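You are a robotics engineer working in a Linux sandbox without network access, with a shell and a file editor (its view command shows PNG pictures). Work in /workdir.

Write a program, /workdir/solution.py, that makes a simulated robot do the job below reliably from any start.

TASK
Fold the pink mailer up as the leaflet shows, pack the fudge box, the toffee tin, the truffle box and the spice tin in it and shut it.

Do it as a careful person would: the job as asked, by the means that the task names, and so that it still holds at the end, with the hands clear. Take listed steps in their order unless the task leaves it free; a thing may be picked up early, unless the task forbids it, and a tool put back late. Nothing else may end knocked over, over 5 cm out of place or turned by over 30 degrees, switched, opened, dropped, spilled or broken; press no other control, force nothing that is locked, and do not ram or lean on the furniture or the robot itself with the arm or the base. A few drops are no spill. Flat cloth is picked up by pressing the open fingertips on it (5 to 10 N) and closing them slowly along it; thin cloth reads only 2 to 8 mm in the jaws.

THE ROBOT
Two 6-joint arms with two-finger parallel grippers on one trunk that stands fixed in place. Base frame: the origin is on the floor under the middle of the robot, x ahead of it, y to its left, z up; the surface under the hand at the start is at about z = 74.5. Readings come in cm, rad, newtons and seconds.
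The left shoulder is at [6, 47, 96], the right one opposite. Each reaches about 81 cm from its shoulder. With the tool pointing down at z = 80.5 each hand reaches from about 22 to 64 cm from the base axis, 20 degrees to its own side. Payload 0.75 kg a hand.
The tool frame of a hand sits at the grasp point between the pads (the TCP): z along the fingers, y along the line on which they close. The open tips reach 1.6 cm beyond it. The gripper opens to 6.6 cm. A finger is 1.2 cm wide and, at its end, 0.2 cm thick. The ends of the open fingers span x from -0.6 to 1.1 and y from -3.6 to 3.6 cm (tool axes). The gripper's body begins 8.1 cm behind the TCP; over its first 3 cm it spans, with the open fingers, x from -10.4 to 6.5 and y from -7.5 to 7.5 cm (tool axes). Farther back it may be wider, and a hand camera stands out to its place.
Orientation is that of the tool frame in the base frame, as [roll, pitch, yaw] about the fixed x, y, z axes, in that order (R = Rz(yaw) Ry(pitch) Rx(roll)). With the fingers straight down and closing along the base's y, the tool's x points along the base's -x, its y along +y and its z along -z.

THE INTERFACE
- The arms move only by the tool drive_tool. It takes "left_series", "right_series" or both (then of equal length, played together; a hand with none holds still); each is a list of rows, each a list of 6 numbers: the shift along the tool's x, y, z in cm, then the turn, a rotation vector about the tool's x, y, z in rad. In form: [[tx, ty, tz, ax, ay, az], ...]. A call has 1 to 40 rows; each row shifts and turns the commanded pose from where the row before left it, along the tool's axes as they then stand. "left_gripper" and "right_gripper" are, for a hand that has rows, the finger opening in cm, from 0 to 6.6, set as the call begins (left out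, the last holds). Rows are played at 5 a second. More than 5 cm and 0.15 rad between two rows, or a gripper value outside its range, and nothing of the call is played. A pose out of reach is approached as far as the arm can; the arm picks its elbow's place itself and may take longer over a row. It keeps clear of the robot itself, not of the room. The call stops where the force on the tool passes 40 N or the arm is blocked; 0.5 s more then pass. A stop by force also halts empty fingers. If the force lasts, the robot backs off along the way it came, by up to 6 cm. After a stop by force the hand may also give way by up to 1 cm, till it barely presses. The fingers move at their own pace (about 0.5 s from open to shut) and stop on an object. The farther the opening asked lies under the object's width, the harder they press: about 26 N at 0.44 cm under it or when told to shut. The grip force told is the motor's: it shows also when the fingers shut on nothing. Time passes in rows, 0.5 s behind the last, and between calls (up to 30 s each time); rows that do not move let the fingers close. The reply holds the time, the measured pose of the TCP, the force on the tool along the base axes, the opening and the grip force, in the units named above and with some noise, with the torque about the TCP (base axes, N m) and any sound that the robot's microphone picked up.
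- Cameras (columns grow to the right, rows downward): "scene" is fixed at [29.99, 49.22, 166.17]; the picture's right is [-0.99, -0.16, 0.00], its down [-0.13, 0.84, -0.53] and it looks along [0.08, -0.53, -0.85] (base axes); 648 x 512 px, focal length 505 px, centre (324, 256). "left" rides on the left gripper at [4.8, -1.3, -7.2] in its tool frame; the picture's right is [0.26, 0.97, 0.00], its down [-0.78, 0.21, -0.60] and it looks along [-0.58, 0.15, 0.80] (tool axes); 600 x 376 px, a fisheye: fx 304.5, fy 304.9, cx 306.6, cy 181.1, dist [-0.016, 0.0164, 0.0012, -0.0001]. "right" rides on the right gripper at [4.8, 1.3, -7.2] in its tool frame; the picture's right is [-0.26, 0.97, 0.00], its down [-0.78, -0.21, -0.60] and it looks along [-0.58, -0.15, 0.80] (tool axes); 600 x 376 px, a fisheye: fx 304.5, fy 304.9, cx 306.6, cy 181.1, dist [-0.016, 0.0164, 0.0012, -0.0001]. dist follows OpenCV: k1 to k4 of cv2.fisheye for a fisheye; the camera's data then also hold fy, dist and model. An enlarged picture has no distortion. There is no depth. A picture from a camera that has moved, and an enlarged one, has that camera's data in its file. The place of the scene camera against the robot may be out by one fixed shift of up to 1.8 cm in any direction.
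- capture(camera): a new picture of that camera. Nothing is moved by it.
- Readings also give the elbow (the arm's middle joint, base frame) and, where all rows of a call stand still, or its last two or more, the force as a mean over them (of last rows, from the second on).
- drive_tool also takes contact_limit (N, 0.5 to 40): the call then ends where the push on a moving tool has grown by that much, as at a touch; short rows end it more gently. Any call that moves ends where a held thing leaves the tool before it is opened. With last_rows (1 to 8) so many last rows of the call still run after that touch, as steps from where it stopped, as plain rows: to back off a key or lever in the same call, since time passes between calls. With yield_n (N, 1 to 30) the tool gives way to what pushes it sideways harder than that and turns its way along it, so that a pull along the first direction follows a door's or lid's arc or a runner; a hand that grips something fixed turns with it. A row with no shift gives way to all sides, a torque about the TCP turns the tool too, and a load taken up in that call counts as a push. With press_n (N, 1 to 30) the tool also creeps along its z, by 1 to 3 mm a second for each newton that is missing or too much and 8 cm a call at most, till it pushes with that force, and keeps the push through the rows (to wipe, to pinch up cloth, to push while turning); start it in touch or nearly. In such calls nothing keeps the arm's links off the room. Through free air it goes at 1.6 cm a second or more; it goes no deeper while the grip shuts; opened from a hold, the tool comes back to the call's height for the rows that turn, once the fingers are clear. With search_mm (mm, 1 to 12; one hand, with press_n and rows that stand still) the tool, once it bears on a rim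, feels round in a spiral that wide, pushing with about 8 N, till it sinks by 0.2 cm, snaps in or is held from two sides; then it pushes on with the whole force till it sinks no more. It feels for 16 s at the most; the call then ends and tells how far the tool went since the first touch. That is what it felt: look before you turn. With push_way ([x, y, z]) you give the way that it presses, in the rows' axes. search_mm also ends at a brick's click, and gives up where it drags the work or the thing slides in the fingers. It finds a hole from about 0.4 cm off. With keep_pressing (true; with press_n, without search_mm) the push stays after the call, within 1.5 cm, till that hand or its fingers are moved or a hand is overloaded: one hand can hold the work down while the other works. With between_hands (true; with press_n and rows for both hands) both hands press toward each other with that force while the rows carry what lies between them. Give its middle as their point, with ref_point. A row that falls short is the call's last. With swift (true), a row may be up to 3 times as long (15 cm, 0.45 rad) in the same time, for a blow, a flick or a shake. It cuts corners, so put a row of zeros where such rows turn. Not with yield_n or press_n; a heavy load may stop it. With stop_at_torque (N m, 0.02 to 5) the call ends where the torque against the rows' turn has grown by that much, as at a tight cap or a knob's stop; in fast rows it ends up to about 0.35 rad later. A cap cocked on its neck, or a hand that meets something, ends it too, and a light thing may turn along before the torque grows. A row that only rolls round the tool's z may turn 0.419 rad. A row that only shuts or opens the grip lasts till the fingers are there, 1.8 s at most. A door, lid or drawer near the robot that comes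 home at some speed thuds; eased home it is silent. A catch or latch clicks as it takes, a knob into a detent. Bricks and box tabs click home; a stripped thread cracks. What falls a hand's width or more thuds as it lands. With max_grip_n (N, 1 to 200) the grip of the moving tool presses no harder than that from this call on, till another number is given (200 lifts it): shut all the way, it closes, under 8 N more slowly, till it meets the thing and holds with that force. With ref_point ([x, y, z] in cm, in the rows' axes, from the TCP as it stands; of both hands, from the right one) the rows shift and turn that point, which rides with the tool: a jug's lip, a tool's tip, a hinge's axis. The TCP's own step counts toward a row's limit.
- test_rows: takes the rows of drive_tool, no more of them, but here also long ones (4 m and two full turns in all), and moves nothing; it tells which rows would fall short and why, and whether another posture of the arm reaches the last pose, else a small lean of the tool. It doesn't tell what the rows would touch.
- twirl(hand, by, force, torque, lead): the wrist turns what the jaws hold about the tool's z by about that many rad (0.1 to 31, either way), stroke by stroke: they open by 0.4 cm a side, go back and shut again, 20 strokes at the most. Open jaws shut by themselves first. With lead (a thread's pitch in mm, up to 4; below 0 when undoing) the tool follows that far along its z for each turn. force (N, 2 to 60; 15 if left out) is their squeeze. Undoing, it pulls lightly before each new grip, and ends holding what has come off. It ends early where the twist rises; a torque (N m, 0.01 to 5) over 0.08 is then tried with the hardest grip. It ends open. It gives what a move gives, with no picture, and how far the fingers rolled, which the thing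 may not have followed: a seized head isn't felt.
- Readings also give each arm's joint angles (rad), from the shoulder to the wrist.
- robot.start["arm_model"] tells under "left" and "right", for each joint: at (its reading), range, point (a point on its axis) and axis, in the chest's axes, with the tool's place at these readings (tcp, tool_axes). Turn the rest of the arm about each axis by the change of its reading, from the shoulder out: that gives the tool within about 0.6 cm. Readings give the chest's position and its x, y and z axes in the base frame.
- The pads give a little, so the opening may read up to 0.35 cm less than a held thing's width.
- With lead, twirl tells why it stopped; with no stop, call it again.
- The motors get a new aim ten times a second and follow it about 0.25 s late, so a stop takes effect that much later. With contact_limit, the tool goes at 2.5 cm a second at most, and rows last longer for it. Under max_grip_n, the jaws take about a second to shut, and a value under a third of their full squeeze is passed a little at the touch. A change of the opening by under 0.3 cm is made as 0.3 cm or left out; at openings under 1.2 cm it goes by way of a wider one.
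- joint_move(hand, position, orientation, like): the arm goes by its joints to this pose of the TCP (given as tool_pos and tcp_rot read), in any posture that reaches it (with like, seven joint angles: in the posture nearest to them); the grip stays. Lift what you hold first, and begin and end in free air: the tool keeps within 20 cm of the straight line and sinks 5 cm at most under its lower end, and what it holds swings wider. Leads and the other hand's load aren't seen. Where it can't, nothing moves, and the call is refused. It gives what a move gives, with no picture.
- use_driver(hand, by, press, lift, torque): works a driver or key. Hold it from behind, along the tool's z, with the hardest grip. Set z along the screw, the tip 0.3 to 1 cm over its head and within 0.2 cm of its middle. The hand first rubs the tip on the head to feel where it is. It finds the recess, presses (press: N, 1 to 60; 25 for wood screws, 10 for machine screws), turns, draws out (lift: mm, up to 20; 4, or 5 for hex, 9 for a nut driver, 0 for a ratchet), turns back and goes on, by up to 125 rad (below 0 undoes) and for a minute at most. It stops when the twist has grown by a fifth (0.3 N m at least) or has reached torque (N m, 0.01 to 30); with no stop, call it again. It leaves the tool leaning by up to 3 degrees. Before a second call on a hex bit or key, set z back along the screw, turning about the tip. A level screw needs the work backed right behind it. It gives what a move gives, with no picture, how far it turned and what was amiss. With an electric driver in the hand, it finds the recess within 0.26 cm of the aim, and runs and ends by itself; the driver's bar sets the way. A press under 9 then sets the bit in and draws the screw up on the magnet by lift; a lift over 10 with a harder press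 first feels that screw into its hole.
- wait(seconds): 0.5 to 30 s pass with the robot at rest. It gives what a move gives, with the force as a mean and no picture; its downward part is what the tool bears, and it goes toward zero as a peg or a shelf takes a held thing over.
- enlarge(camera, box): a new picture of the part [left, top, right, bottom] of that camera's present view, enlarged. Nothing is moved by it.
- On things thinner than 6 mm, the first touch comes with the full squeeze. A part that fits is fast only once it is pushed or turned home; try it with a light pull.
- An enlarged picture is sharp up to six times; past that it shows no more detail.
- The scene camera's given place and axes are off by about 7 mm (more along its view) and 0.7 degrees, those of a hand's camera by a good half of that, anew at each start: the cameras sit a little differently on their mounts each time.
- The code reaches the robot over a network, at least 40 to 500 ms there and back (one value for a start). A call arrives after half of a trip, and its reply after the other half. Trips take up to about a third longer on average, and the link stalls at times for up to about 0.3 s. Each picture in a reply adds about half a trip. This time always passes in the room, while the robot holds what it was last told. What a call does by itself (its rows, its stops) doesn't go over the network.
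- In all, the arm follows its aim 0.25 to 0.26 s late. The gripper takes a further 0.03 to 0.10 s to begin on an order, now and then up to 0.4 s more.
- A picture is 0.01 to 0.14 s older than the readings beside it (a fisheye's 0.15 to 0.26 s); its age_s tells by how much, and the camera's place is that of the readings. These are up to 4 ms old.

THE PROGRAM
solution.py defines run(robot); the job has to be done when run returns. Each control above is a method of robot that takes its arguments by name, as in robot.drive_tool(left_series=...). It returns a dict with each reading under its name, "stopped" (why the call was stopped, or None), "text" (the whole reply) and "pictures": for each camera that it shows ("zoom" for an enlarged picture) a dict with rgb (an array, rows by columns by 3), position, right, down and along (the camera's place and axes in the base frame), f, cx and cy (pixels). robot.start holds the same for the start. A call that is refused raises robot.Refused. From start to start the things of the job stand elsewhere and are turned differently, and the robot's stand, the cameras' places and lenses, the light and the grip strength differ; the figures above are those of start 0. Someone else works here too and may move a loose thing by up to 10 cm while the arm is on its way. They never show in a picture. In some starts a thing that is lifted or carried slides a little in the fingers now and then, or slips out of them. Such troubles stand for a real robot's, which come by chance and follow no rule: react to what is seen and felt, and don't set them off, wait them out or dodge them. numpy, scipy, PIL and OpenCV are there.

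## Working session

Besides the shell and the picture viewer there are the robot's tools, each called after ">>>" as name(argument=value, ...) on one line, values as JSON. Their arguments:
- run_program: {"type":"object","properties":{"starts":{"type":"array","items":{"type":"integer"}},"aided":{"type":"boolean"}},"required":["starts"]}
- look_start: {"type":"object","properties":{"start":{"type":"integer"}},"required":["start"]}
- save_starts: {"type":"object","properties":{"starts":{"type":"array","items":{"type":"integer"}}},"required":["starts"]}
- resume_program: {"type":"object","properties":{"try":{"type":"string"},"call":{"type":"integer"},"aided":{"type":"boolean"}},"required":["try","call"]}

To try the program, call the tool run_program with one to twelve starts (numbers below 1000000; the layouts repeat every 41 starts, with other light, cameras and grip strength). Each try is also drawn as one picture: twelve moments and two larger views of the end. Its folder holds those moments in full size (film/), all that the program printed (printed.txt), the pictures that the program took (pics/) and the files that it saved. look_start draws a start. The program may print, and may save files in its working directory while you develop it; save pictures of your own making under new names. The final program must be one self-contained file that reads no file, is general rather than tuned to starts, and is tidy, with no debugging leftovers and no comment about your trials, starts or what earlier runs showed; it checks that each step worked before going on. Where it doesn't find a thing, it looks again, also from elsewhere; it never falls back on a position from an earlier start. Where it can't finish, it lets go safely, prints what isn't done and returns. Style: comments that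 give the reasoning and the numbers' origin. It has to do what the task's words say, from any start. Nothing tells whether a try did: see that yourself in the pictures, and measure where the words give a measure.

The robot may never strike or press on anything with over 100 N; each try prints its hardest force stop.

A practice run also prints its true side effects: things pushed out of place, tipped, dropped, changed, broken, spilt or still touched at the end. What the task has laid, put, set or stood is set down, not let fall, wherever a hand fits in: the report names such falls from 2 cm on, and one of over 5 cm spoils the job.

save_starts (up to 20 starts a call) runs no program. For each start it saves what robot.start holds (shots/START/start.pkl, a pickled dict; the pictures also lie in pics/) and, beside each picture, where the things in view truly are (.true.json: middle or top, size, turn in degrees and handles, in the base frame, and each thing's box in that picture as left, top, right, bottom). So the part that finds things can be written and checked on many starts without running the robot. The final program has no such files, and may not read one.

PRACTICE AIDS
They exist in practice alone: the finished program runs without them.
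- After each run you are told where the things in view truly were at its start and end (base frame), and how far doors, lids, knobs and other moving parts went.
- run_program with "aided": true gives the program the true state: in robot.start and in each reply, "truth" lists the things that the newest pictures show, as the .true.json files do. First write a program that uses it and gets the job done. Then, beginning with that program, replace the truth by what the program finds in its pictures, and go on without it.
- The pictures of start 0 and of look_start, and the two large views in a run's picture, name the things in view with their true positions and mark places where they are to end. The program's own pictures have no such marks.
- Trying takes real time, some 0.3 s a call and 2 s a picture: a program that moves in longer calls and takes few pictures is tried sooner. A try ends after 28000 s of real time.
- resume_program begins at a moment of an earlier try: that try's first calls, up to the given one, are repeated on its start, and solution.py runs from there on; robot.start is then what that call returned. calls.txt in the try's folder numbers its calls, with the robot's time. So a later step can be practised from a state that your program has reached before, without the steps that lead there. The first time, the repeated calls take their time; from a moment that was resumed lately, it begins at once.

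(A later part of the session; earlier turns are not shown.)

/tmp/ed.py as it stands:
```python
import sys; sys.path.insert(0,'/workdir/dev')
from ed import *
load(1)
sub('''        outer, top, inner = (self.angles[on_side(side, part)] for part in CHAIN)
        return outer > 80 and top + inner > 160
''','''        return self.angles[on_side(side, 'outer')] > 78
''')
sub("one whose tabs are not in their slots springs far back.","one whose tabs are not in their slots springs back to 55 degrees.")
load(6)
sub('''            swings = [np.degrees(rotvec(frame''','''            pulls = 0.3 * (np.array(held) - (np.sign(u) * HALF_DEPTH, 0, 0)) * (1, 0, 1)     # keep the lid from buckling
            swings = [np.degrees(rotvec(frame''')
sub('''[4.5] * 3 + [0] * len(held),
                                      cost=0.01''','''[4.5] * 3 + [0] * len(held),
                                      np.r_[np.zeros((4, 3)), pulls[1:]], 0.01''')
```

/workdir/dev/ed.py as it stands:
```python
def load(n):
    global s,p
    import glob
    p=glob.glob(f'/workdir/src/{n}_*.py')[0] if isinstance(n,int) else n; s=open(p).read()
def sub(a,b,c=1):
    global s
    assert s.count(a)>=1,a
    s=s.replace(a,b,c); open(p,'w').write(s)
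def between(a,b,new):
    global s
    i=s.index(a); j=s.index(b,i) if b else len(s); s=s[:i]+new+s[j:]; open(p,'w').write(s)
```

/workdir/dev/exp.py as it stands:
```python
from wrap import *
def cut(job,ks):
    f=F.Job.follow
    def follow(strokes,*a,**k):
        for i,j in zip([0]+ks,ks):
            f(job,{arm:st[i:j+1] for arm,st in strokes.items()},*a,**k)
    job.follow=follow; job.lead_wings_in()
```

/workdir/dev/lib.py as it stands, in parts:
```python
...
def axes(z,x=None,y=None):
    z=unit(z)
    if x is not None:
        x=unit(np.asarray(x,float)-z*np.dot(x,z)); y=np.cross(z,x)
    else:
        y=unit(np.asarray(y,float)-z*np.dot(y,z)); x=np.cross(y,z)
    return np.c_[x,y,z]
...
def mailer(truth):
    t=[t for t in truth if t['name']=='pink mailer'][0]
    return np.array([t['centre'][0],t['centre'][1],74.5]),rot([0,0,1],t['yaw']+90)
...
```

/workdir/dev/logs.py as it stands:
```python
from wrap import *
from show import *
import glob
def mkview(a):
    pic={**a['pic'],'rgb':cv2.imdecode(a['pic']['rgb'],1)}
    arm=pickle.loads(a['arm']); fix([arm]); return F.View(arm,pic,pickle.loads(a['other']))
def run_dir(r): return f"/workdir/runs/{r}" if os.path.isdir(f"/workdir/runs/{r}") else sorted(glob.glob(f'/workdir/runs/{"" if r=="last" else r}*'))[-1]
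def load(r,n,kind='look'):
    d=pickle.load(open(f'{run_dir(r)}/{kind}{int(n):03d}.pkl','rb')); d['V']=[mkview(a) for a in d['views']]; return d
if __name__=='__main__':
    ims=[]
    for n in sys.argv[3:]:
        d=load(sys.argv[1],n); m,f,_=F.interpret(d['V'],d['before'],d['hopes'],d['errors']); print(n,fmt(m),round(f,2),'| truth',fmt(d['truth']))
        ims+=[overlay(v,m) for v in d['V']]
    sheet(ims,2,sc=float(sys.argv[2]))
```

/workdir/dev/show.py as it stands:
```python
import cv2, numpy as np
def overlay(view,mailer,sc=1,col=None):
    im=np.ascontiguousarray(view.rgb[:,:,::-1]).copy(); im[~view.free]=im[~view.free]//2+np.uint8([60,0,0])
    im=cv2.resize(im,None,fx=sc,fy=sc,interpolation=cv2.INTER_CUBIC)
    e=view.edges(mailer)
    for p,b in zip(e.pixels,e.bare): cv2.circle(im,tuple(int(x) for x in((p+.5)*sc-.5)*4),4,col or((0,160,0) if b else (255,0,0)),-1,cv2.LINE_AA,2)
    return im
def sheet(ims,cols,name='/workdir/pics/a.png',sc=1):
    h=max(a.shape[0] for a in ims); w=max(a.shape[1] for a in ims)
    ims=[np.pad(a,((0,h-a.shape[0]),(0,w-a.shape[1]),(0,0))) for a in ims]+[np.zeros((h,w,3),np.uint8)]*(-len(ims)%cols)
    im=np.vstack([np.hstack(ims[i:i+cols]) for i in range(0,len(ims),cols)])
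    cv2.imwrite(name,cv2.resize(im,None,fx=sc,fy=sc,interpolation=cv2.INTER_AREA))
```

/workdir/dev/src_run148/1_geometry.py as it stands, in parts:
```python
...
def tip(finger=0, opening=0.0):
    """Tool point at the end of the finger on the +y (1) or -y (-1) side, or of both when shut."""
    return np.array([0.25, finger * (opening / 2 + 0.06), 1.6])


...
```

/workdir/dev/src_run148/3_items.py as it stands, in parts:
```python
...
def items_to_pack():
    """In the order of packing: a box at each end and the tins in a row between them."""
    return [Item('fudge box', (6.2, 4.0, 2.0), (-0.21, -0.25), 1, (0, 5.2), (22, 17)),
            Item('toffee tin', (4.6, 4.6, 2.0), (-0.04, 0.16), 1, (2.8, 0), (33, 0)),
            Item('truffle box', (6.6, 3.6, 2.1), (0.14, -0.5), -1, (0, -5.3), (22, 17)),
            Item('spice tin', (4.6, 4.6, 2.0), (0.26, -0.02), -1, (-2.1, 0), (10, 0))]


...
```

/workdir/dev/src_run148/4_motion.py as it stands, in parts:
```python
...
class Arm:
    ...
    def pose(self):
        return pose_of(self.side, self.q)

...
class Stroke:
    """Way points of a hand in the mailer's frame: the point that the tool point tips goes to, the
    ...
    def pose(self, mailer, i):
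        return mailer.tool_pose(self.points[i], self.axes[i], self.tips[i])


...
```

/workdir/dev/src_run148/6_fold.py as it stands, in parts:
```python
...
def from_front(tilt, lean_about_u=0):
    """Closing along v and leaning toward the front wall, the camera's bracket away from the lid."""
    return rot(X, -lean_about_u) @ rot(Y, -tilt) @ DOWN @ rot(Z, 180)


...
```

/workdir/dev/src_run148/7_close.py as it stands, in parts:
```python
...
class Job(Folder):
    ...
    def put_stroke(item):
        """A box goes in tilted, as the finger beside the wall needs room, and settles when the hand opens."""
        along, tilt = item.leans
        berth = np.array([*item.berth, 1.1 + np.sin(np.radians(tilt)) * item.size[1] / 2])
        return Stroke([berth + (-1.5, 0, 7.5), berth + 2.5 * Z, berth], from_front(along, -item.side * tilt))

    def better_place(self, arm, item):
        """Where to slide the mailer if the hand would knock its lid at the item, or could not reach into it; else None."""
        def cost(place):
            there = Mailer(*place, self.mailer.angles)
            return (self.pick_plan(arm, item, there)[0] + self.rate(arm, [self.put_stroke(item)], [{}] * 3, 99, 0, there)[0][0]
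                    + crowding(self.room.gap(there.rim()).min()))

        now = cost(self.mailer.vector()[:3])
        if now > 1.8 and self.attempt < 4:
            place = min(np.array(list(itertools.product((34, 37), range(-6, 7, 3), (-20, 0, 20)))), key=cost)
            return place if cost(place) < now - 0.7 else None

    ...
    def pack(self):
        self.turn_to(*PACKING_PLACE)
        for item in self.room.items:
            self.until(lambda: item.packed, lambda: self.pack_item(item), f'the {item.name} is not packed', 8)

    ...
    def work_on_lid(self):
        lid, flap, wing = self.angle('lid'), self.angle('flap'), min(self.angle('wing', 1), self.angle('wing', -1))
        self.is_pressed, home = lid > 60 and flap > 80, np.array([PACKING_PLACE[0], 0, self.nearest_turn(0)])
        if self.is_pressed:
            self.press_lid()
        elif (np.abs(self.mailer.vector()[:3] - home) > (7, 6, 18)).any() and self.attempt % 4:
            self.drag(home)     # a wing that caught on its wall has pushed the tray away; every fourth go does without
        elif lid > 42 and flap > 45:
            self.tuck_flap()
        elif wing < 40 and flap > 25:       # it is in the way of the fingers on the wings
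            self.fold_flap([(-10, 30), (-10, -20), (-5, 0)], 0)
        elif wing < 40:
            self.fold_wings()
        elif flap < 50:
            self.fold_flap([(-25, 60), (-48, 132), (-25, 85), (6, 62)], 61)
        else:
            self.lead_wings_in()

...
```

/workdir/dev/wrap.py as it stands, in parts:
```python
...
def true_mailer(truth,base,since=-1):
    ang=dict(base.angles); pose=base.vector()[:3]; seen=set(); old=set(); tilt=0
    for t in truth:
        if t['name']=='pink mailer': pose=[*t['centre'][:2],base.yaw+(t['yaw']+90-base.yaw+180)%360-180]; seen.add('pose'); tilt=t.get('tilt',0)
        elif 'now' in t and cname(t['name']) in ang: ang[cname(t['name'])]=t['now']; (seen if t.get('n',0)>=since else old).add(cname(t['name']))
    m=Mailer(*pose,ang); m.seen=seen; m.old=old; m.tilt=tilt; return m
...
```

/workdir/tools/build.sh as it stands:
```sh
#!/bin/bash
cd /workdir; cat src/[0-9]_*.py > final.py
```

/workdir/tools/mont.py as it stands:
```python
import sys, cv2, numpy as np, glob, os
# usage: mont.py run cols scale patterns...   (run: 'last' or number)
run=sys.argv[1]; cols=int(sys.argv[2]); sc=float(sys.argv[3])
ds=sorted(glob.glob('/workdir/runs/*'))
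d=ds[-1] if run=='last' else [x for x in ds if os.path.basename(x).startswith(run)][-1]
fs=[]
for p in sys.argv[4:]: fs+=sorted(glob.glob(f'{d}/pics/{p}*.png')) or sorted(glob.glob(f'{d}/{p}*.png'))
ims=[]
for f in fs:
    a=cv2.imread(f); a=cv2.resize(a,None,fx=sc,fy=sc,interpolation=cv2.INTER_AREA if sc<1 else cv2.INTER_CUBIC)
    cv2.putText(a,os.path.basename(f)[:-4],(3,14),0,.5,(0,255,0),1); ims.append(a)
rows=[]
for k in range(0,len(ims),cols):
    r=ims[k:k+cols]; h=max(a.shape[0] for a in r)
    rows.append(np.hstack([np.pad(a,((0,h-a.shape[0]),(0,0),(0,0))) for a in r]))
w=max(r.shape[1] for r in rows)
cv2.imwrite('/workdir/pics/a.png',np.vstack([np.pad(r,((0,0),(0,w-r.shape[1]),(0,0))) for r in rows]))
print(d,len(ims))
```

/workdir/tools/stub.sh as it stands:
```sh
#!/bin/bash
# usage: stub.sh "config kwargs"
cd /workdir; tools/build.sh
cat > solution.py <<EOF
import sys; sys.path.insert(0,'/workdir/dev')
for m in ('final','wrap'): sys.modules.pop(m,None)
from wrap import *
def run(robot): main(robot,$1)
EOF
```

View /workdir/pics/a.png

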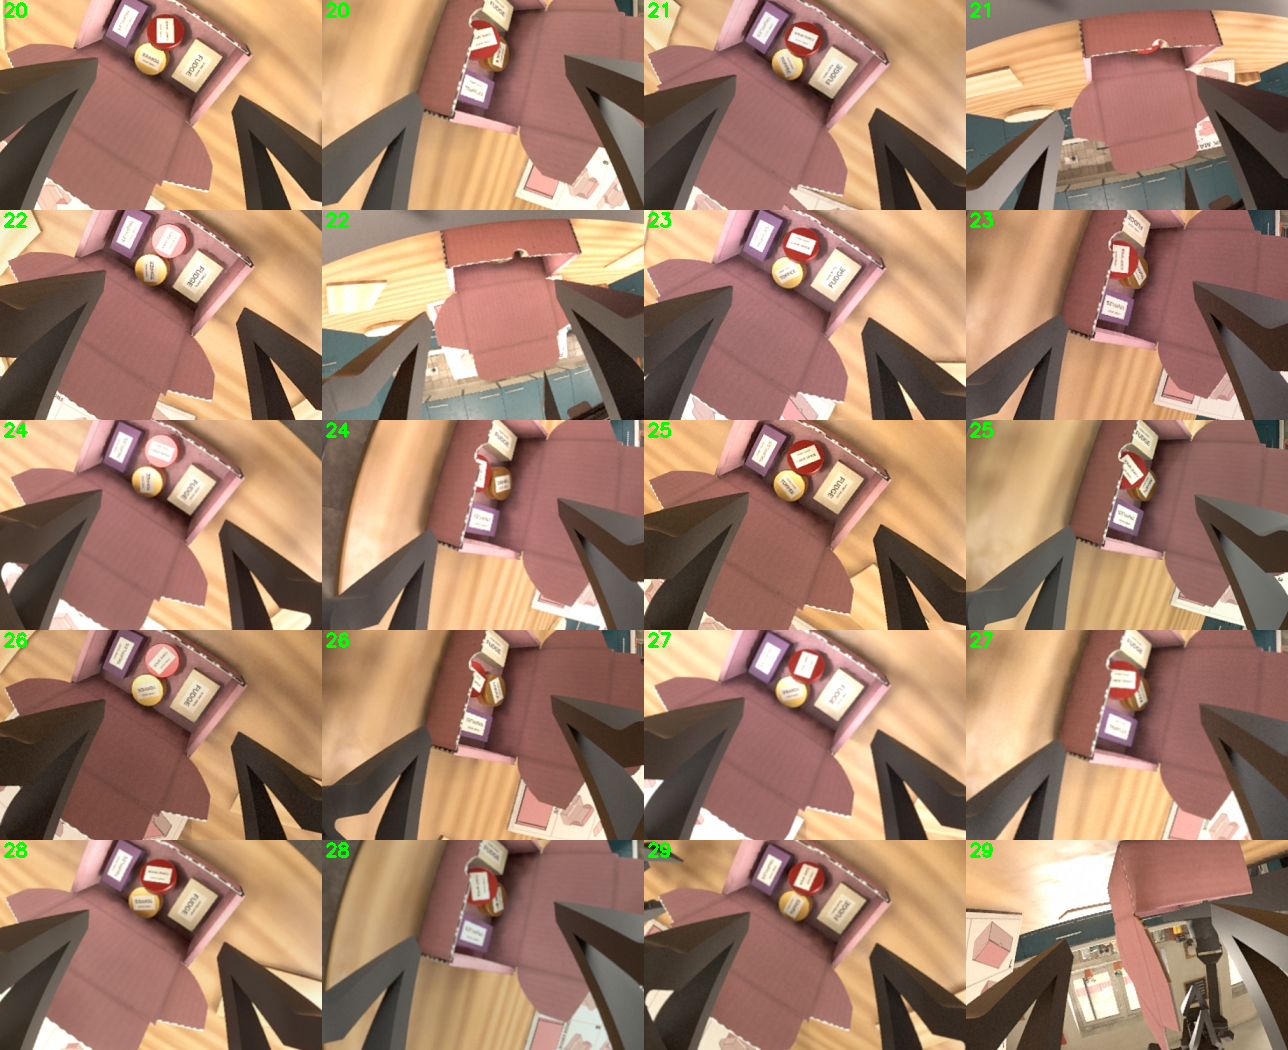

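```bash
cd /workdir; cat > /tmp/w/m.py <<'EOF'
import sys,glob,cv2,numpy as np
ims=[]
for s in (20,24,27,28):
    d=f'/workdir/runs/148_start{s}'
    P=sorted(glob.glob(d+'/pics/*_left.png')+glob.glob(d+'/pics/*_right.png')); N=[int(p.split('/')[-1].split('_')[0]) for p in P]
    single=[i for i in range(len(P)) if N[i]+1 not in N and N[i]-1 not in N]
    col=[]
    for p in P[single[-1]+1:single[-1]+4]:
        a=cv2.imread(p)[:160,205:385]; a=cv2.resize(np.uint8(255*(a/255.)**0.75),None,fx=1.75,fy=1.75,interpolation=cv2.INTER_CUBIC); cv2.putText(a,f'{s} '+p.split('/')[-1][:5],(3,16),0,.6,(0,255,0),2); col.append(a)
    ims.append(np.vstack(col))
cv2.imwrite('/workdir/pics/a.png',np.hstack(ims))
EOF
tools/py /tmp/w/m.py
```

```text
(no output)
```

View /workdir/pics/a.png

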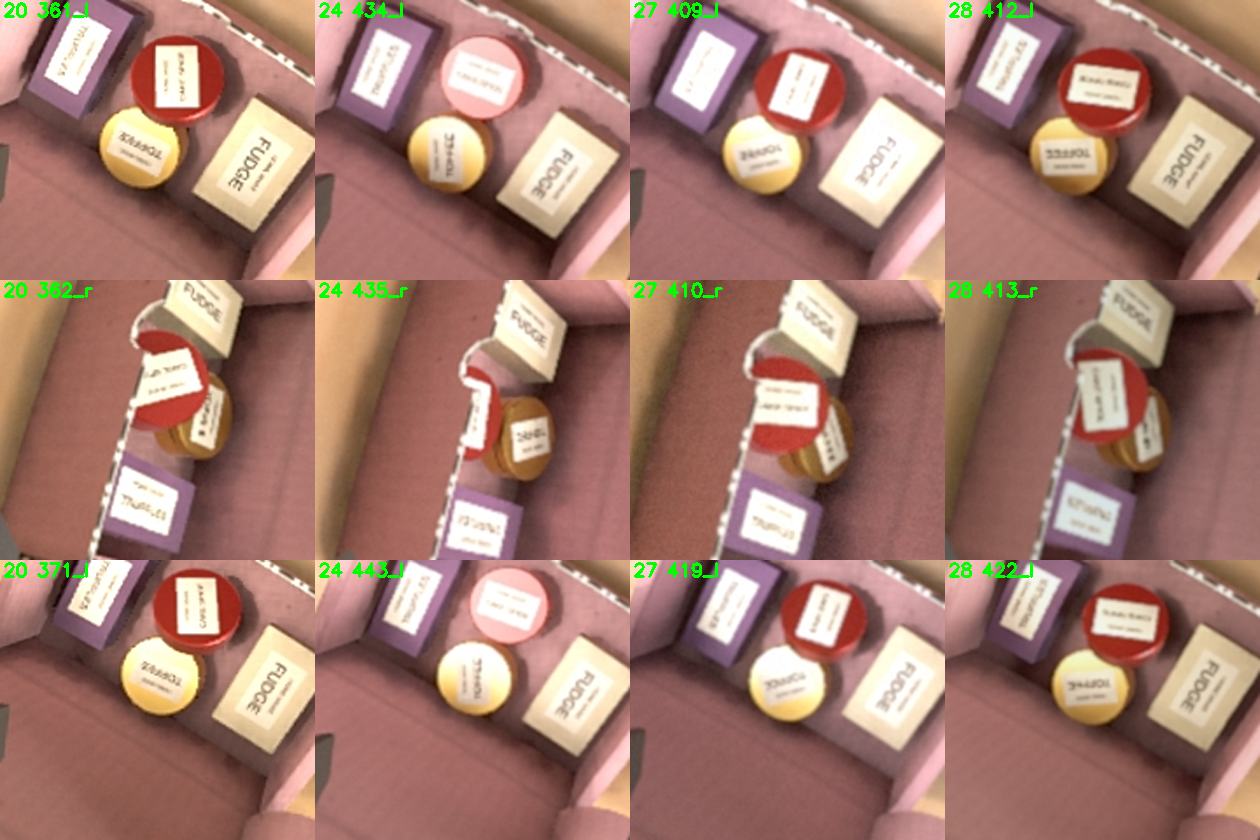

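```bash
cd /workdir; cat > /tmp/w/t.py <<'EOF'
import sys; sys.path.insert(0,'/workdir/dev')
from logs import *
for r in sorted(glob.glob('/workdir/runs/140_start*')):
    H=sorted(glob.glob(r+'/hover*.pkl')); nh=int(H[-1][-7:-4]); Ls=sorted(glob.glob(r+'/look*.pkl')); k=[i for i,f in enumerate(Ls) if int(f[-7:-4])>nh][0]; out=[]
    for f,names in ((Ls[k-1],('toffee tin',)),(Ls[k],('toffee tin','spice tin')),(Ls[-1],('spice tin',))):
        d=pickle.load(open(f,'rb')); T=d['truth']; n=int(f[-7:-4])
        for t in d['raw']:
            if t['name'] in names: out.append(f"{t['name'][:2]}{'' if t['n']>=n-1 else '~'}{((np.array(t['centre'])-T.origin)@T.axes)} {t.get('tilt','')}")
        out.append('|')
    print(r[-2:],*out)
print(F.HALF_DEPTH,F.CARD)
EOF
tools/py /tmp/w/t.py
```

```text
t0 to[3.2 0.1 1.3] 0 | to[3.2 0.1 1.3] 0 sp[-1.3 -0.1  1.3] 0 | sp[-1.6 -0.3  1.3] 0 |
13 to[3.1 0.  1.3] 0 | to[3.2 0.  1.3] 0 sp[-1.3 -0.8  1.3] 0 | sp[-1.6 -1.   1.3] 0 |
16 to[ 2.4 -0.4  1.3] 0 | to[ 2.4 -0.4  1.3] 0 sp[-2.  -0.3  2.2] 29 | sp[-2.3 -0.3  1.3] 0 |
17 to[ 2.9 -0.2  1.3] 0 | to[ 2.9 -0.1  1.3] 0 sp[-1.8 -0.3  1.3] 0 | sp[-2.  -0.2  1.3] 0 |
19 to[ 2.7 -0.1  1.3] 0 | to[3.2 0.1 1.3] 0 sp[-1.  -0.2  2.3] 31 | sp[-1.8 -0.2  1.3] 0 |
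t2 to[ 3.  -0.1  1.3] 0 | to[ 3.1 -0.1  1.3] 0 sp[-1.5 -0.1  1.3] 0 | sp[-1.8 -0.3  1.3] 0 |
t4 to[3.1 0.1 1.3] 0 | to[3.2 0.1 1.3] 0 sp[-1.4 -0.2  1.3] 0 | sp[-1.5 -0.4  1.3] 0 |
t6 to[ 2.9 -0.   1.3] 0 | to[ 3.2 -0.2  1.3] 0 sp[-1.3 -0.3  2.2] 28 | sp[-1.7 -0.4  1.3] 0 |
t8 to[2.7 0.  1.3] 0 | to[2.7 0.  1.3] 0 sp[-1.9 -0.2  1.3] 0 | sp[-1.9 -0.3  1.3] 0 |
t9 to[ 3.1 -0.1  1.3] 0 | to[3.2 0.  1.3] 0 sp[-1.3 -0.6  1.3] 0 | sp[-1.6 -0.6  1.3] 0 |
5.65 0.3
```

```bash
cd /workdir; for s in 6 19 16; do grep "found" runs/140_start$s/log.txt | tail -2 | grep -o "pack_item.*t[0-9]* \[[^]]*\]"; done; cat >> dev/exp.py <<'EOF'
def spice(job,upto=None):
    for i,j in zip(job.room.items,F.items_to_pack()): i.berth,i.leans=j.berth,j.leans
    def peek(tag,arms):
        a=list(arms)[-1]; job.robot.capture(camera=a.name); T=true_mailer(job.robot.truth,job.mailer); it=job.room.in_hand
        out=[f"{t['name'][:2]}{((np.array(t['centre'])-T.origin)@T.axes)} {t.get('tilt','')}" for t in job.robot.truth if t['name'].endswith(' tin') and t['n']>=job.robot.n-1]
        print('    ',tag,job.mailer.axes.T@(a.pose()[0]+a.pose()[1]@F.tip()-job.mailer.origin),f'g{a.opening:.1f}',T.origin[:2]-job.mailer.origin[:2],*out)
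    job.peek=peek; job.pack()
EOF
tools/stub.sh "QUIET=False,VERBOSE=8,TRUTH=False,PEEK=('put',),SPLIT=('put',),then=__import__('exp').spice"
```

```text
pack_item 0:  326 t790 [37.2,0.6,359]
pack_item 0:  344 t837 [37.2,0.6,359]
pack_item 1:  478 t1061 [36.4,1.0,0]
pack_item 0:  496 t1108 [36.4,1.0,0]
pack_item 0:  319 t871 [36.6,0.6,0]
pack_item 0:  337 t927 [36.6,0.6,0]
```

>>> resume_program(try="140_start6", call=326, aided=true)

```text
start 6: the program crashed; ended at 839 s after 23 calls; force stops 0; side effects: none; picture: runs/149_start6/film.png
truly, at the start (base frame, cm): pink mailer middle [34.4, -4.7, 74.6], turned -98.0 degrees; fudge box middle [45.0, 29.7, 76.3], turned -71.0 degrees; pink mailer inside top [34.8, -4.8, 74.8], turned -98.0 degrees; toffee tin middle [53.7, 32.0, 76.3], turned -82.0 degrees; truffle box middle [54.5, -45.3, 76.3], turned 40.0 degrees; spice tin middle [49.2, -38.0, 76.3], turned 29.0 degrees; pink mailer right back ear middle [41.0, -17.3, 74.6], turned to 0.0 degrees (shut 90.0, open 0.0); pink mailer right inner wall middle [31.7, -23.2, 74.6], turned to 0.0 degrees (shut 90.0, open 0.0); pink mailer right wall top middle [32.1, -20.1, 74.6], turned to 0.0 degrees (shut 90.0, open 0.0); pink mailer right lid wing middle [49.7, -17.4, 74.6], turned to 0.0 degrees (shut 90.0, open 0.0); pink mailer right outer wall middle [32.6, -16.8, 74.6], turned to -0.0 degrees (shut 90.0, open 0.0); pink mailer left wall top middle [36.6, 10.6, 74.6], turned to 0.0 degrees (shut 90.0, open 0.0); pink mailer left outer wall middle [36.1, 7.4, 74.6], turned to -0.0 degrees (shut 90.0, open 0.0); pink mailer left inner wall middle [37.1, 13.7, 74.6], turned to 0.0 degrees (shut 90.0, open 0.0); pink mailer left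 front ear middle [27.7, 7.8, 74.6], turned to -0.0 degrees (shut 90.0, open 0.0); pink mailer left back ear middle [44.4, 5.4, 74.6], turned to 0.0 degrees (shut 90.0, open 0.0)
truly, at the end (base frame, cm): pink mailer middle [37.2, 0.6, 74.6], turned -91.0 degrees; fudge box middle [37.1, 6.3, 75.8], turned -1.0 degrees; pink mailer inside top [37.6, 0.6, 74.8], turned -91.0 degrees; toffee tin middle [40.2, 0.5, 75.8], turned 9.0 degrees; truffle box middle [37.8, -5.0, 75.8], turned 180.0 degrees; spice tin middle [35.6, 0.2, 75.8], turned 147.0 degrees; pink mailer tuck flap middle [42.9, 0.5, 94.0], turned to 0.0 degrees (shut 90.0, open 0.0); pink mailer right wall top middle [37.0, -8.4, 80.5], turned to 89.4 degrees (shut 90.0, open 0.0); pink mailer lid middle [42.9, 0.5, 85.9], turned to 0.3 degrees (shut 90.0, open 0.0); pink mailer left lid wing middle [43.1, 10.8, 86.0], turned to 1.2 degrees (shut 90.0, open 0.0); pink mailer front wall middle [31.5, 0.7, 77.5], turned to 90.1 degrees (shut 90.0, open 0.0); pink mailer right inner wall middle [37.0, -8.0, 77.6], turned to 89.9 degrees (shut 90.0, open 0.0); pink mailer right outer wall middle [37.0, -8.8, 77.6], turned to 89.5 degrees (shut 90.0, open 0.0); pink mailer left wall top middle [37.3, 9.6, 80.4], turned to 90.6 degrees (shut 90.0, open 0.0); pink mailer right lid wing middle [42.7, -9.8, 86.0], turned to 0.5 degrees (shut 90.0, open 0.0); pink mailer left inner wall middle [37.3, 9.2, 77.6], turned to 88.7 degrees (shut 90.0, open 0.0)
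truly, parts that move: pink mailer right back ear turns from 90 (shut) to 0 (open) degrees: 0 at the start, 0 to 89.9 on the way, 89.5 at the end; pink mailer right inner wall turns from 90 (shut) to 0 (open) degrees: 0 at the start, -0.1 to 109.4 on the way, 89.9 at the end; pink mailer right wall top turns from 90 (shut) to 0 (open) degrees: 0 at the start, -0.3 to 98.7 on the way, 89.4 at the end; pink mailer right lid wing turns from 90 (shut) to 0 (open) degrees: 0 at the start, 0 to 0.5 on the way, 0.5 at the end; pink mailer right outer wall turns from 90 (shut) to 0 (open) degrees: -0 at the start, -2.3 to 90.3 on the way, 89.5 at the end; pink mailer left wall top turns from 90 (shut) to 0 (open) degrees: 0 at the start, -0.3 to 96 on the way, 90.6 at the end; pink mailer left outer wall turns from 90 (shut) to 0 (open) degrees: -0 at the start, -0 to 90.3 on the way, 89.5 at the end; pink mailer left inner wall turns from 90 (shut) to 0 (open) degrees: 0 at the start, 0 to 102.9 on the way, 88.7 at the end
resumed 326 0.021 pack [36.9,0.6,360] front=90 back=88 lid=3 LO=90 LT=90 LI=90 LB=90 LF=90 RO=90 RT=90 RI=90 RB=90 RF=90
 found spice tin 2 [0.3 0.2 0. ] [-0.1  0.5] hover [-0.3  0. ] 4.48      follow [-1.9 -0.   3.7] g4.5 [ 0.3 -0. ] to[ 2.9 -0.   1.3] 0 sp[-1.6 -0.3  4. ] 1
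     follow [-1.9 -0.1  1.3] g4.5 [ 0.3 -0. ] to[ 3.  -0.   1.3] 0 sp[-1.6 -0.3  1.5] 2
     set_grip [-1.9 -0.1  1.3] g5.2 [ 0.3 -0. ] to[ 3.  -0.   1.3] 0 sp[-1.6 -0.4  1.3] 0
     put [-2.9 -0.3  9.3] g5.2 [ 0.3 -0. ] to[ 3.  -0.   1.3] 0 sp[-1.6 -0.4  1.3] 0
pack_item 0:  349 t839 [37.2,0.6,359]  | 0.69  
Traceback (most recent call last):
  File "solution.py", line 4, in run
    def run(robot): main(robot,QUIET=False,VERBOSE=8,TRUTH=False,PEEK=('put',),SPLIT=('put',),then=__import__('exp').spice)
                    ~~~~^^^^^^^^^^^^^^^^^^^^^^^^^^^^^^^^^^^^^^^^^^^^^^^^^^^^^^^^^^^^^^^^^^^^^^^^^^^^^^^^^^^^^^^^^^^^^^^^^^^
  File "/workdir/dev/wrap.py", line 177, in main
    if then: return then(job)
                    ~~~~^^^^^
  File "/workdir/dev/exp.py", line 14, in spice
    job.peek=peek; job.pack()
                   ~~~~~~~~^^
  File "/workdir/final.py", line 1873, in pack
    self.until(lambda: item.packed, lambda: self.pack_item(item), f'the {item.name} is not packed', 8)
    ~~~~~~~~~~^^^^^^^^^^^^^^^^^^^^^^^^^^^^^^^^^^^^^^^^^^^^^^^^^^^^^^^^^^^^^^^^^^^^^^^^^^^^^^^^^^^^^^^^
  File "/workdir/dev/wrap.py", line 133, in until
    super().until(done,logged,failure,tries)
    ~~~~~~~~~~~~~^^^^^^^^^^^^^^^^^^^^^^^^^^^
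  File "/workdir/final.py", line 1344, in until
    self.look()
    ~~~~~~~~~^^
  File "/workdir/dev/wrap.py", line 100, in look
    s.save(); Dev.LOOKS-=1
    ~~~~~~^^
  File "/workdir/dev/wrap.py", line 43, in save
    if not s.DRY: pickle.dump((s.robot.n,{k:v for k,v in s.__dict__.items() if k not in('robot','whys')},s.robot.last,s.robot.known),open(f"/workdir/dev/st/{s.robot.last['clock']}_{os.getpid()}.pkl",'wb'))
                  ~~~~~~~~~~~^^^^^^^^^^^^^^^^^^^^^^^^^^^^^^^^^^^^^^^^^^^^^^^^^^^^^^^^^^^^^^^^^^^^^^^^^^^^^^^^^^^^^^^^^^^^^^^^^^^^^^^^^^^^^^^^^^^^^^^^^^^^^^^^^^^^^^^^^^^^^^^^^^^^^^^^^^^^^^^^^^^^^^^^^^^^^^^^
AttributeError: Can't get local object 'spice.<locals>.peek'
```

```bash
cd /workdir; cat > /tmp/w/e.py <<'EOF'
from ed import *
load(7)
between('''        """A box goes in tilted, as''', "    def better_place(", '''        """A box goes in tilted, as the finger beside the wall needs room, and settles when the hand opens. Each thing
        comes down short of its berth and is pushed home, or the second tin would land on the rim of the first."""
        along, tilt = item.leans
        berth = np.array([*item.berth, 1.1 + np.sin(np.radians(tilt)) * item.size[1] / 2])
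        shifts = (max(-1.5, -2.3 - berth[0]), 0, 7.5), (-0.8, 0, 2.6), (-0.8, 0, 0.6), (0, 0, 0)
        return Stroke(berth + shifts, [from_front(each, -item.side * tilt) for each in (max(along, 12), along, along, along)])

''')
sub("[self.put_stroke(item)], [{}] * 3", "[self.put_stroke(item)], [{}] * 4")
sub("> (7, 6, 18)).any() and self.attempt % 4:", "> (5.5, 4, 11)).any() and self.attempt % 4:")
sub("# a wing that caught on its wall has pushed the tray away; every fourth go does without", "# a move that missed has shifted the tray; every fourth go tries it where it stands")
load(3)
sub("(2.8, 0), (33, 0)", "(3.1, 0), (33, 0)")
sub("(-2.1, 0), (10, 0)", "(-2.25, 0), (-2, 0)")
EOF
tools/py /tmp/w/e.py; sed -i 's/    job.peek=peek; job.pack()/    Dev.peek=lambda s,*a:peek(*a); job.pack()/' dev/exp.py; grep "found" runs/140_start19/log.txt | cut -c1-150 | grep -o " [0-9]* t[0-9]* \[" | tr '\n' ' '; tools/stub.sh "QUIET=False,VERBOSE=8,TRUTH=False,PEEK=('put',),then=__import__('exp').spice"; tools/py tools/mont.py 148_start29 4 0.53 218 236 238 245 246 256 275 276
```

```text
 430 t959 [  448 t1004 [  478 t1061 [  496 t1108 [ /workdir/runs/148_start29 8
```

View /workdir/pics/a.png

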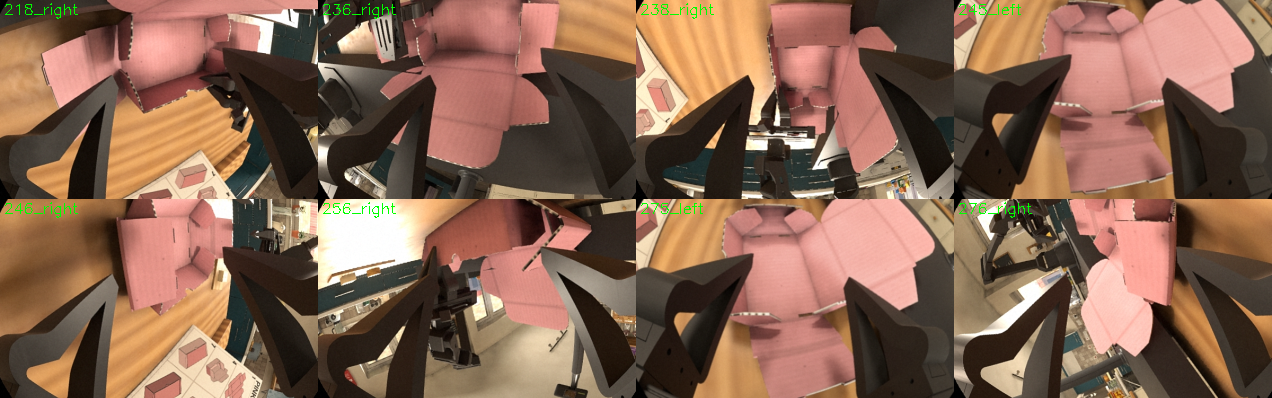

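>>> resume_program(try="140_start19", call=430, aided=true)

```text
start 19: the program ran to its end; ended at 1113 s after 75 calls; force stops 4, the hardest at 56 N; side effects: none; picture: runs/150_start19/film.png
truly, at the start (base frame, cm): pink mailer middle [23.0, 6.0, 74.6], turned -94.0 degrees; fudge box middle [41.4, 44.6, 76.3], turned -100.0 degrees; pink mailer inside top [23.4, 6.0, 74.8], turned -94.0 degrees; toffee tin middle [50.2, 42.4, 76.3], turned -111.0 degrees; truffle box middle [44.3, -33.9, 76.3], turned 29.0 degrees; spice tin middle [40.4, -25.8, 76.3], turned 18.0 degrees; pink mailer right back ear middle [30.6, -6.0, 74.6], turned to 0.0 degrees (shut 90.0, open 0.0); pink mailer right lid wing middle [39.2, -5.5, 74.6], turned to 0.0 degrees (shut 90.0, open 0.0); pink mailer right outer wall middle [22.1, -6.2, 74.6], turned to -0.0 degrees (shut 90.0, open 0.0); pink mailer right wall top middle [21.9, -9.4, 74.6], turned to 0.0 degrees (shut 90.0, open 0.0); pink mailer lid middle [39.9, 4.8, 74.6], turned to -0.0 degrees (shut 90.0, open 0.0); pink mailer right inner wall middle [21.7, -12.6, 74.6], turned to 0.0 degrees (shut 90.0, open 0.0); pink mailer back wall middle [31.5, 5.4, 74.6], turned to -0.0 degrees (shut 90.0, open 0.0); first sweets board middle [45.8, 43.5, 74.9], turned -104.0 degrees; pink mailer tuck flap middle [47.9, 4.3, 74.6], turned to -0.0 degrees (shut 90.0, open 0.0); pink mailer left lid wing middle [40.7, 15.1, 74.6], turned to 0.0 degrees (shut 90.0, open 0.0)
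truly, at the end (base frame, cm): pink mailer middle [36.4, 1.0, 74.6], turned -90.0 degrees; fudge box middle [35.9, 6.7, 75.8], turned 2.0 degrees; pink mailer inside top [36.8, 1.0, 74.8], turned -90.0 degrees; toffee tin middle [39.3, 0.9, 75.8], turned -8.0 degrees; truffle box middle [36.9, -4.7, 75.8], turned -179.0 degrees; spice tin middle [34.4, 0.4, 75.8], turned 170.0 degrees; pink mailer tuck flap middle [42.2, 1.1, 94.0], turned to -0.0 degrees (shut 90.0, open 0.0); pink mailer right wall top middle [36.5, -8.0, 80.4], turned to 92.8 degrees (shut 90.0, open 0.0); pink mailer right lid wing middle [42.2, -9.3, 86.0], turned to 1.4 degrees (shut 90.0, open 0.0); pink mailer right outer wall middle [36.5, -8.3, 77.6], turned to 89.5 degrees (shut 90.0, open 0.0); pink mailer right inner wall middle [36.5, -7.6, 77.6], turned to 86.5 degrees (shut 90.0, open 0.0); pink mailer lid middle [42.1, 1.1, 85.9], turned to 0.3 degrees (shut 90.0, open 0.0); pink mailer left lid wing middle [42.0, 11.4, 86.0], turned to 0.8 degrees (shut 90.0, open 0.0); pink mailer left wall top middle [36.3, 10.0, 80.5], turned to 86.5 degrees (shut 90.0, open 0.0); pink mailer front wall middle [30.8, 1.0, 77.5], turned to 90.0 degrees (shut 90.0, open 0.0); pink mailer left inner wall middle [36.3, 9.6, 77.6], turned to 92.8 degrees (shut 90.0, open 0.0)
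truly, parts that move: pink mailer right back ear turns from 90 (shut) to 0 (open) degrees: 0 at the start, 0 to 90 on the way, 89.5 at the end; pink mailer right lid wing turns from 90 (shut) to 0 (open) degrees: 0 at the start, 0 to 2 on the way, 1.4 at the end; pink mailer right outer wall turns from 90 (shut) to 0 (open) degrees: -0 at the start, -0 to 90.4 on the way, 89.5 at the end; pink mailer right wall top turns from 90 (shut) to 0 (open) degrees: 0 at the start, -0.6 to 99.2 on the way, 92.8 at the end; pink mailer lid turns from 90 (shut) to 0 (open) degrees: -0 at the start, -0.9 to 4.5 on the way, 0.3 at the end; pink mailer right inner wall turns from 90 (shut) to 0 (open) degrees: 0 at the start, -0.5 to 100.4 on the way, 86.5 at the end; pink mailer back wall turns from 90 (shut) to 0 (open) degrees: -0 at the start, -0 to 90.1 on the way, 89.4 at the end; pink mailer tuck flap turns from 90 (shut) to 0 (open) degrees: -0 at the start, -0 to -0 on the way, -0 at the end
resumed 430 0.014 pack [36.5,0.6,-0] front=90 back=88 LO=90 LT=90 LI=90 LB=90 LF=90 RO=90 RT=90 RI=90 RB=90 RF=90 RW=2
 found toffee tin 2 [-0.  -0.1  0. ] [ 0.6 -0.8] hover [0.  0.2] 4.47      follow [ 2.9 -0.4  1.3] g4.5 [-0.1  0.4] to[ 2.9 -0.2  1.5] 1 sp[  4.  -26.8   1.8] 0
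     set_grip [ 2.9 -0.3  1.3] g5.2 [-0.1  0.4] to[ 2.9 -0.2  1.3] 0 sp[  4.  -26.8   1.8] 0
     put [-0.3 -0.3  9.1] g5.2 [-0.1  0.4] to[ 2.9 -0.1  1.3] 0 sp[  4.  -26.8   1.8] 0
pack_item 0:  451 t1006 [36.4,1.0,0]  | 0.70  
 found truffle box 2 [ 0.4 -0.1  0. ] [-0.1 -0.5] hover [0. 0.] 6.6 pack_item 0: Trying again: the truffle box is not where it was
 464 t1026 [36.4,1.0,0]  | 0.70  
 found truffle box 2 [-0.   0.1  0. ] [-0.2 -0.4] hover [-0.   0.1] 3.52      follow [ 0.2 -5.2  1.8] g3.5 [0.  0.4] to[ 2.9 -0.1  1.3] 0 sp[  4.  -26.8   1.8] 0
     set_grip [ 0.3 -5.2  1.8] g4.2 [0.  0.4] to[ 2.9 -0.1  1.3] 0 sp[  4.  -26.8   1.8] 0
     put [-1.9 -3.8  9.7] g4.2 [0.  0.4] to[ 2.9 -0.1  1.3] 0 sp[  4.  -26.8   1.8] 0
pack_item 1:  484 t1065 [36.4,1.0,0]  | 0.67  
 found spice tin 2 [-0.5  0.1  0. ] [-0.3 -0.4] hover [0.1 0.2] 4.45      follow [-2.4 -0.2  1.2] g4.5 [0.  0.4] to[ 2.9 -0.1  1.3] 0 sp[-2.  -0.3  1.3] 0
     set_grip [-2.3 -0.2  0.9] g5.2 [0.  0.4] to[ 2.9 -0.1  1.3] 0 sp[-2.  -0.3  1.3] 0
     put [-2.2 -0.6  9. ] g5.2 [0.  0.4] to[ 2.9 -0.1  1.3] 0 sp[-2.  -0.6  1.3] 0
pack_item 0:  505 t1113 [36.4,1.0,0]  | 0.70
```

```bash
cd /workdir; grep -n -B3 -A3 "56 N" runs/140_start19/log.txt | cut -c1-250; sed -n 30,87p runs/148_start29/calls.txt | awk '{printf "%s:%s%s ",$1,$2,($4=="capture"?"c":$4=="joint_move"?"J":"")}'; echo;  sed -n 207,280p runs/148_start29/calls.txt | awk '{printf "%s:%s%s ",$1,$2,($4=="capture"?"c":$4=="joint_move"?"J":"")}'
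```

```text
13-   anchor right [  6   9 -25  -7  -8   5] [ 3 11 -2 -3 -5  1]
14- 130 t262 [22.7,10.5,2]  | 0.80  
15-   NOTE 132
16:drag 1: Trying again: stopped in row 7 (left hand): the force on the tool passed its limit at 56 N (the readings are from after the stop); the commanded pose is now the measured one
17- 139 t282 [22.7,10.6,2]  | 0.81  
18-drag 2:  146 t301 [35.8,8.8,-1] back=46~ | 0.74 [ 0.1 -0.5 -0.2] 
19-pry 0 l1.2 l0.3 r1.1 r0.2:  166 t341 [35.8,8.9,-1] RF=23 | 0.83 [ 0.1 -0.5 -0.8] 
30:75.8 31:77.4 32:79.1 33:81.3 34:82.3 35:85.6 36:87.0 37:88.5 38:90.1 39:91.9 40:94.1 41:95.1 42:97.4 43:98.8 44:100.4 45:107.0 46:107.3c 47:107.7c 48:113.9 49:116.1 50:117.2 51:120.0 52:121.4 53:126.5 54:128.6 55:130.4 56:132.4 57:134.2 58:142.5 59:142.8c 60:143.2c 61:153.8 62:156.0 63:160.6 64:161.9 65:167.8 66:168.1c 67:168.5c 68:177.4 69:179.6 70:180.6 71:182.1 72:183.9 73:186.1 74:187.1 75:190.1 76:191.4 77:193.2 78:194.8 79:196.6 80:198.8 81:199.9 82:202.3 83:203.7 84:205.3 85:211.2 86:211.4c 87:211.9c 
207:534.4c 208:539.7 209:540.0c 210:540.5c 211:551.1 212:553.1 213:554.9 214:557.9 215:563.5 216:563.8c 217:569.2 218:572.5 219:574.1 220:575.5 221:576.9 222:578.3 223:582.1 224:583.4 225:585.0 226:587.0 227:589.4 228:592.6 229:593.7 230:595.5 231:596.7 232:598.5 233:604.9 234:605.2c 235:605.7c 236:610.7 237:611.0c 238:611.4c 239:624.9 240:626.9 241:628.7 242:631.6 243:637.7 244:638.0c 245:644.7 246:648.1 247:649.7 248:651.0 249:652.4 250:654.0 251:658.3 252:660.4 253:661.8 254:663.6 255:665.5 256:667.1 257:668.3 258:670.3 259:675.1 260:675.4c 261:679.4 262:679.6c 263:685.4 264:687.8 265:689.3 266:692.9 267:695.9 268:697.2 269:699.1 270:705.5 271:705.8c 272:706.2c 273:710.3 274:710.6c 275:711.0c 276:720.6 277:722.6 278:724.4 279:725.6 280:729.7 
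```

```bash
cd /workdir; ls; ls runs | tail -20; wc -l src/*.py final.py solution.py; cat tools/stub.sh; cat tools/build.sh
```

```text
__pycache__
dev
final.py
pics
runs
shots
solution.py
src
start0
tools
140_start9
141_start17
142_start17
143_start17
144_start17
145_start17
146_start17
147_start17
148_start20
148_start21
148_start22
148_start23
148_start24
148_start25
148_start26
148_start27
148_start28
148_start29
149_start6
150_start19
   376 src/1_geometry.py
   279 src/2_vision.py
   115 src/3_items.py
   355 src/4_motion.py
   166 src/5_look.py
   464 src/6_fold.py
   260 src/7_close.py
  2015 final.py
     4 solution.py
  4034 total
#!/bin/bash
# usage: stub.sh "config kwargs"
cd /workdir; tools/build.sh
cat > solution.py <<EOF
import sys; sys.path.insert(0,'/workdir/dev')
for m in ('final','wrap'): sys.modules.pop(m,None)
from wrap import *
def run(robot): main(robot,$1)
EOF
#!/bin/bash
cd /workdir; cat src/[0-9]_*.py > final.py
```

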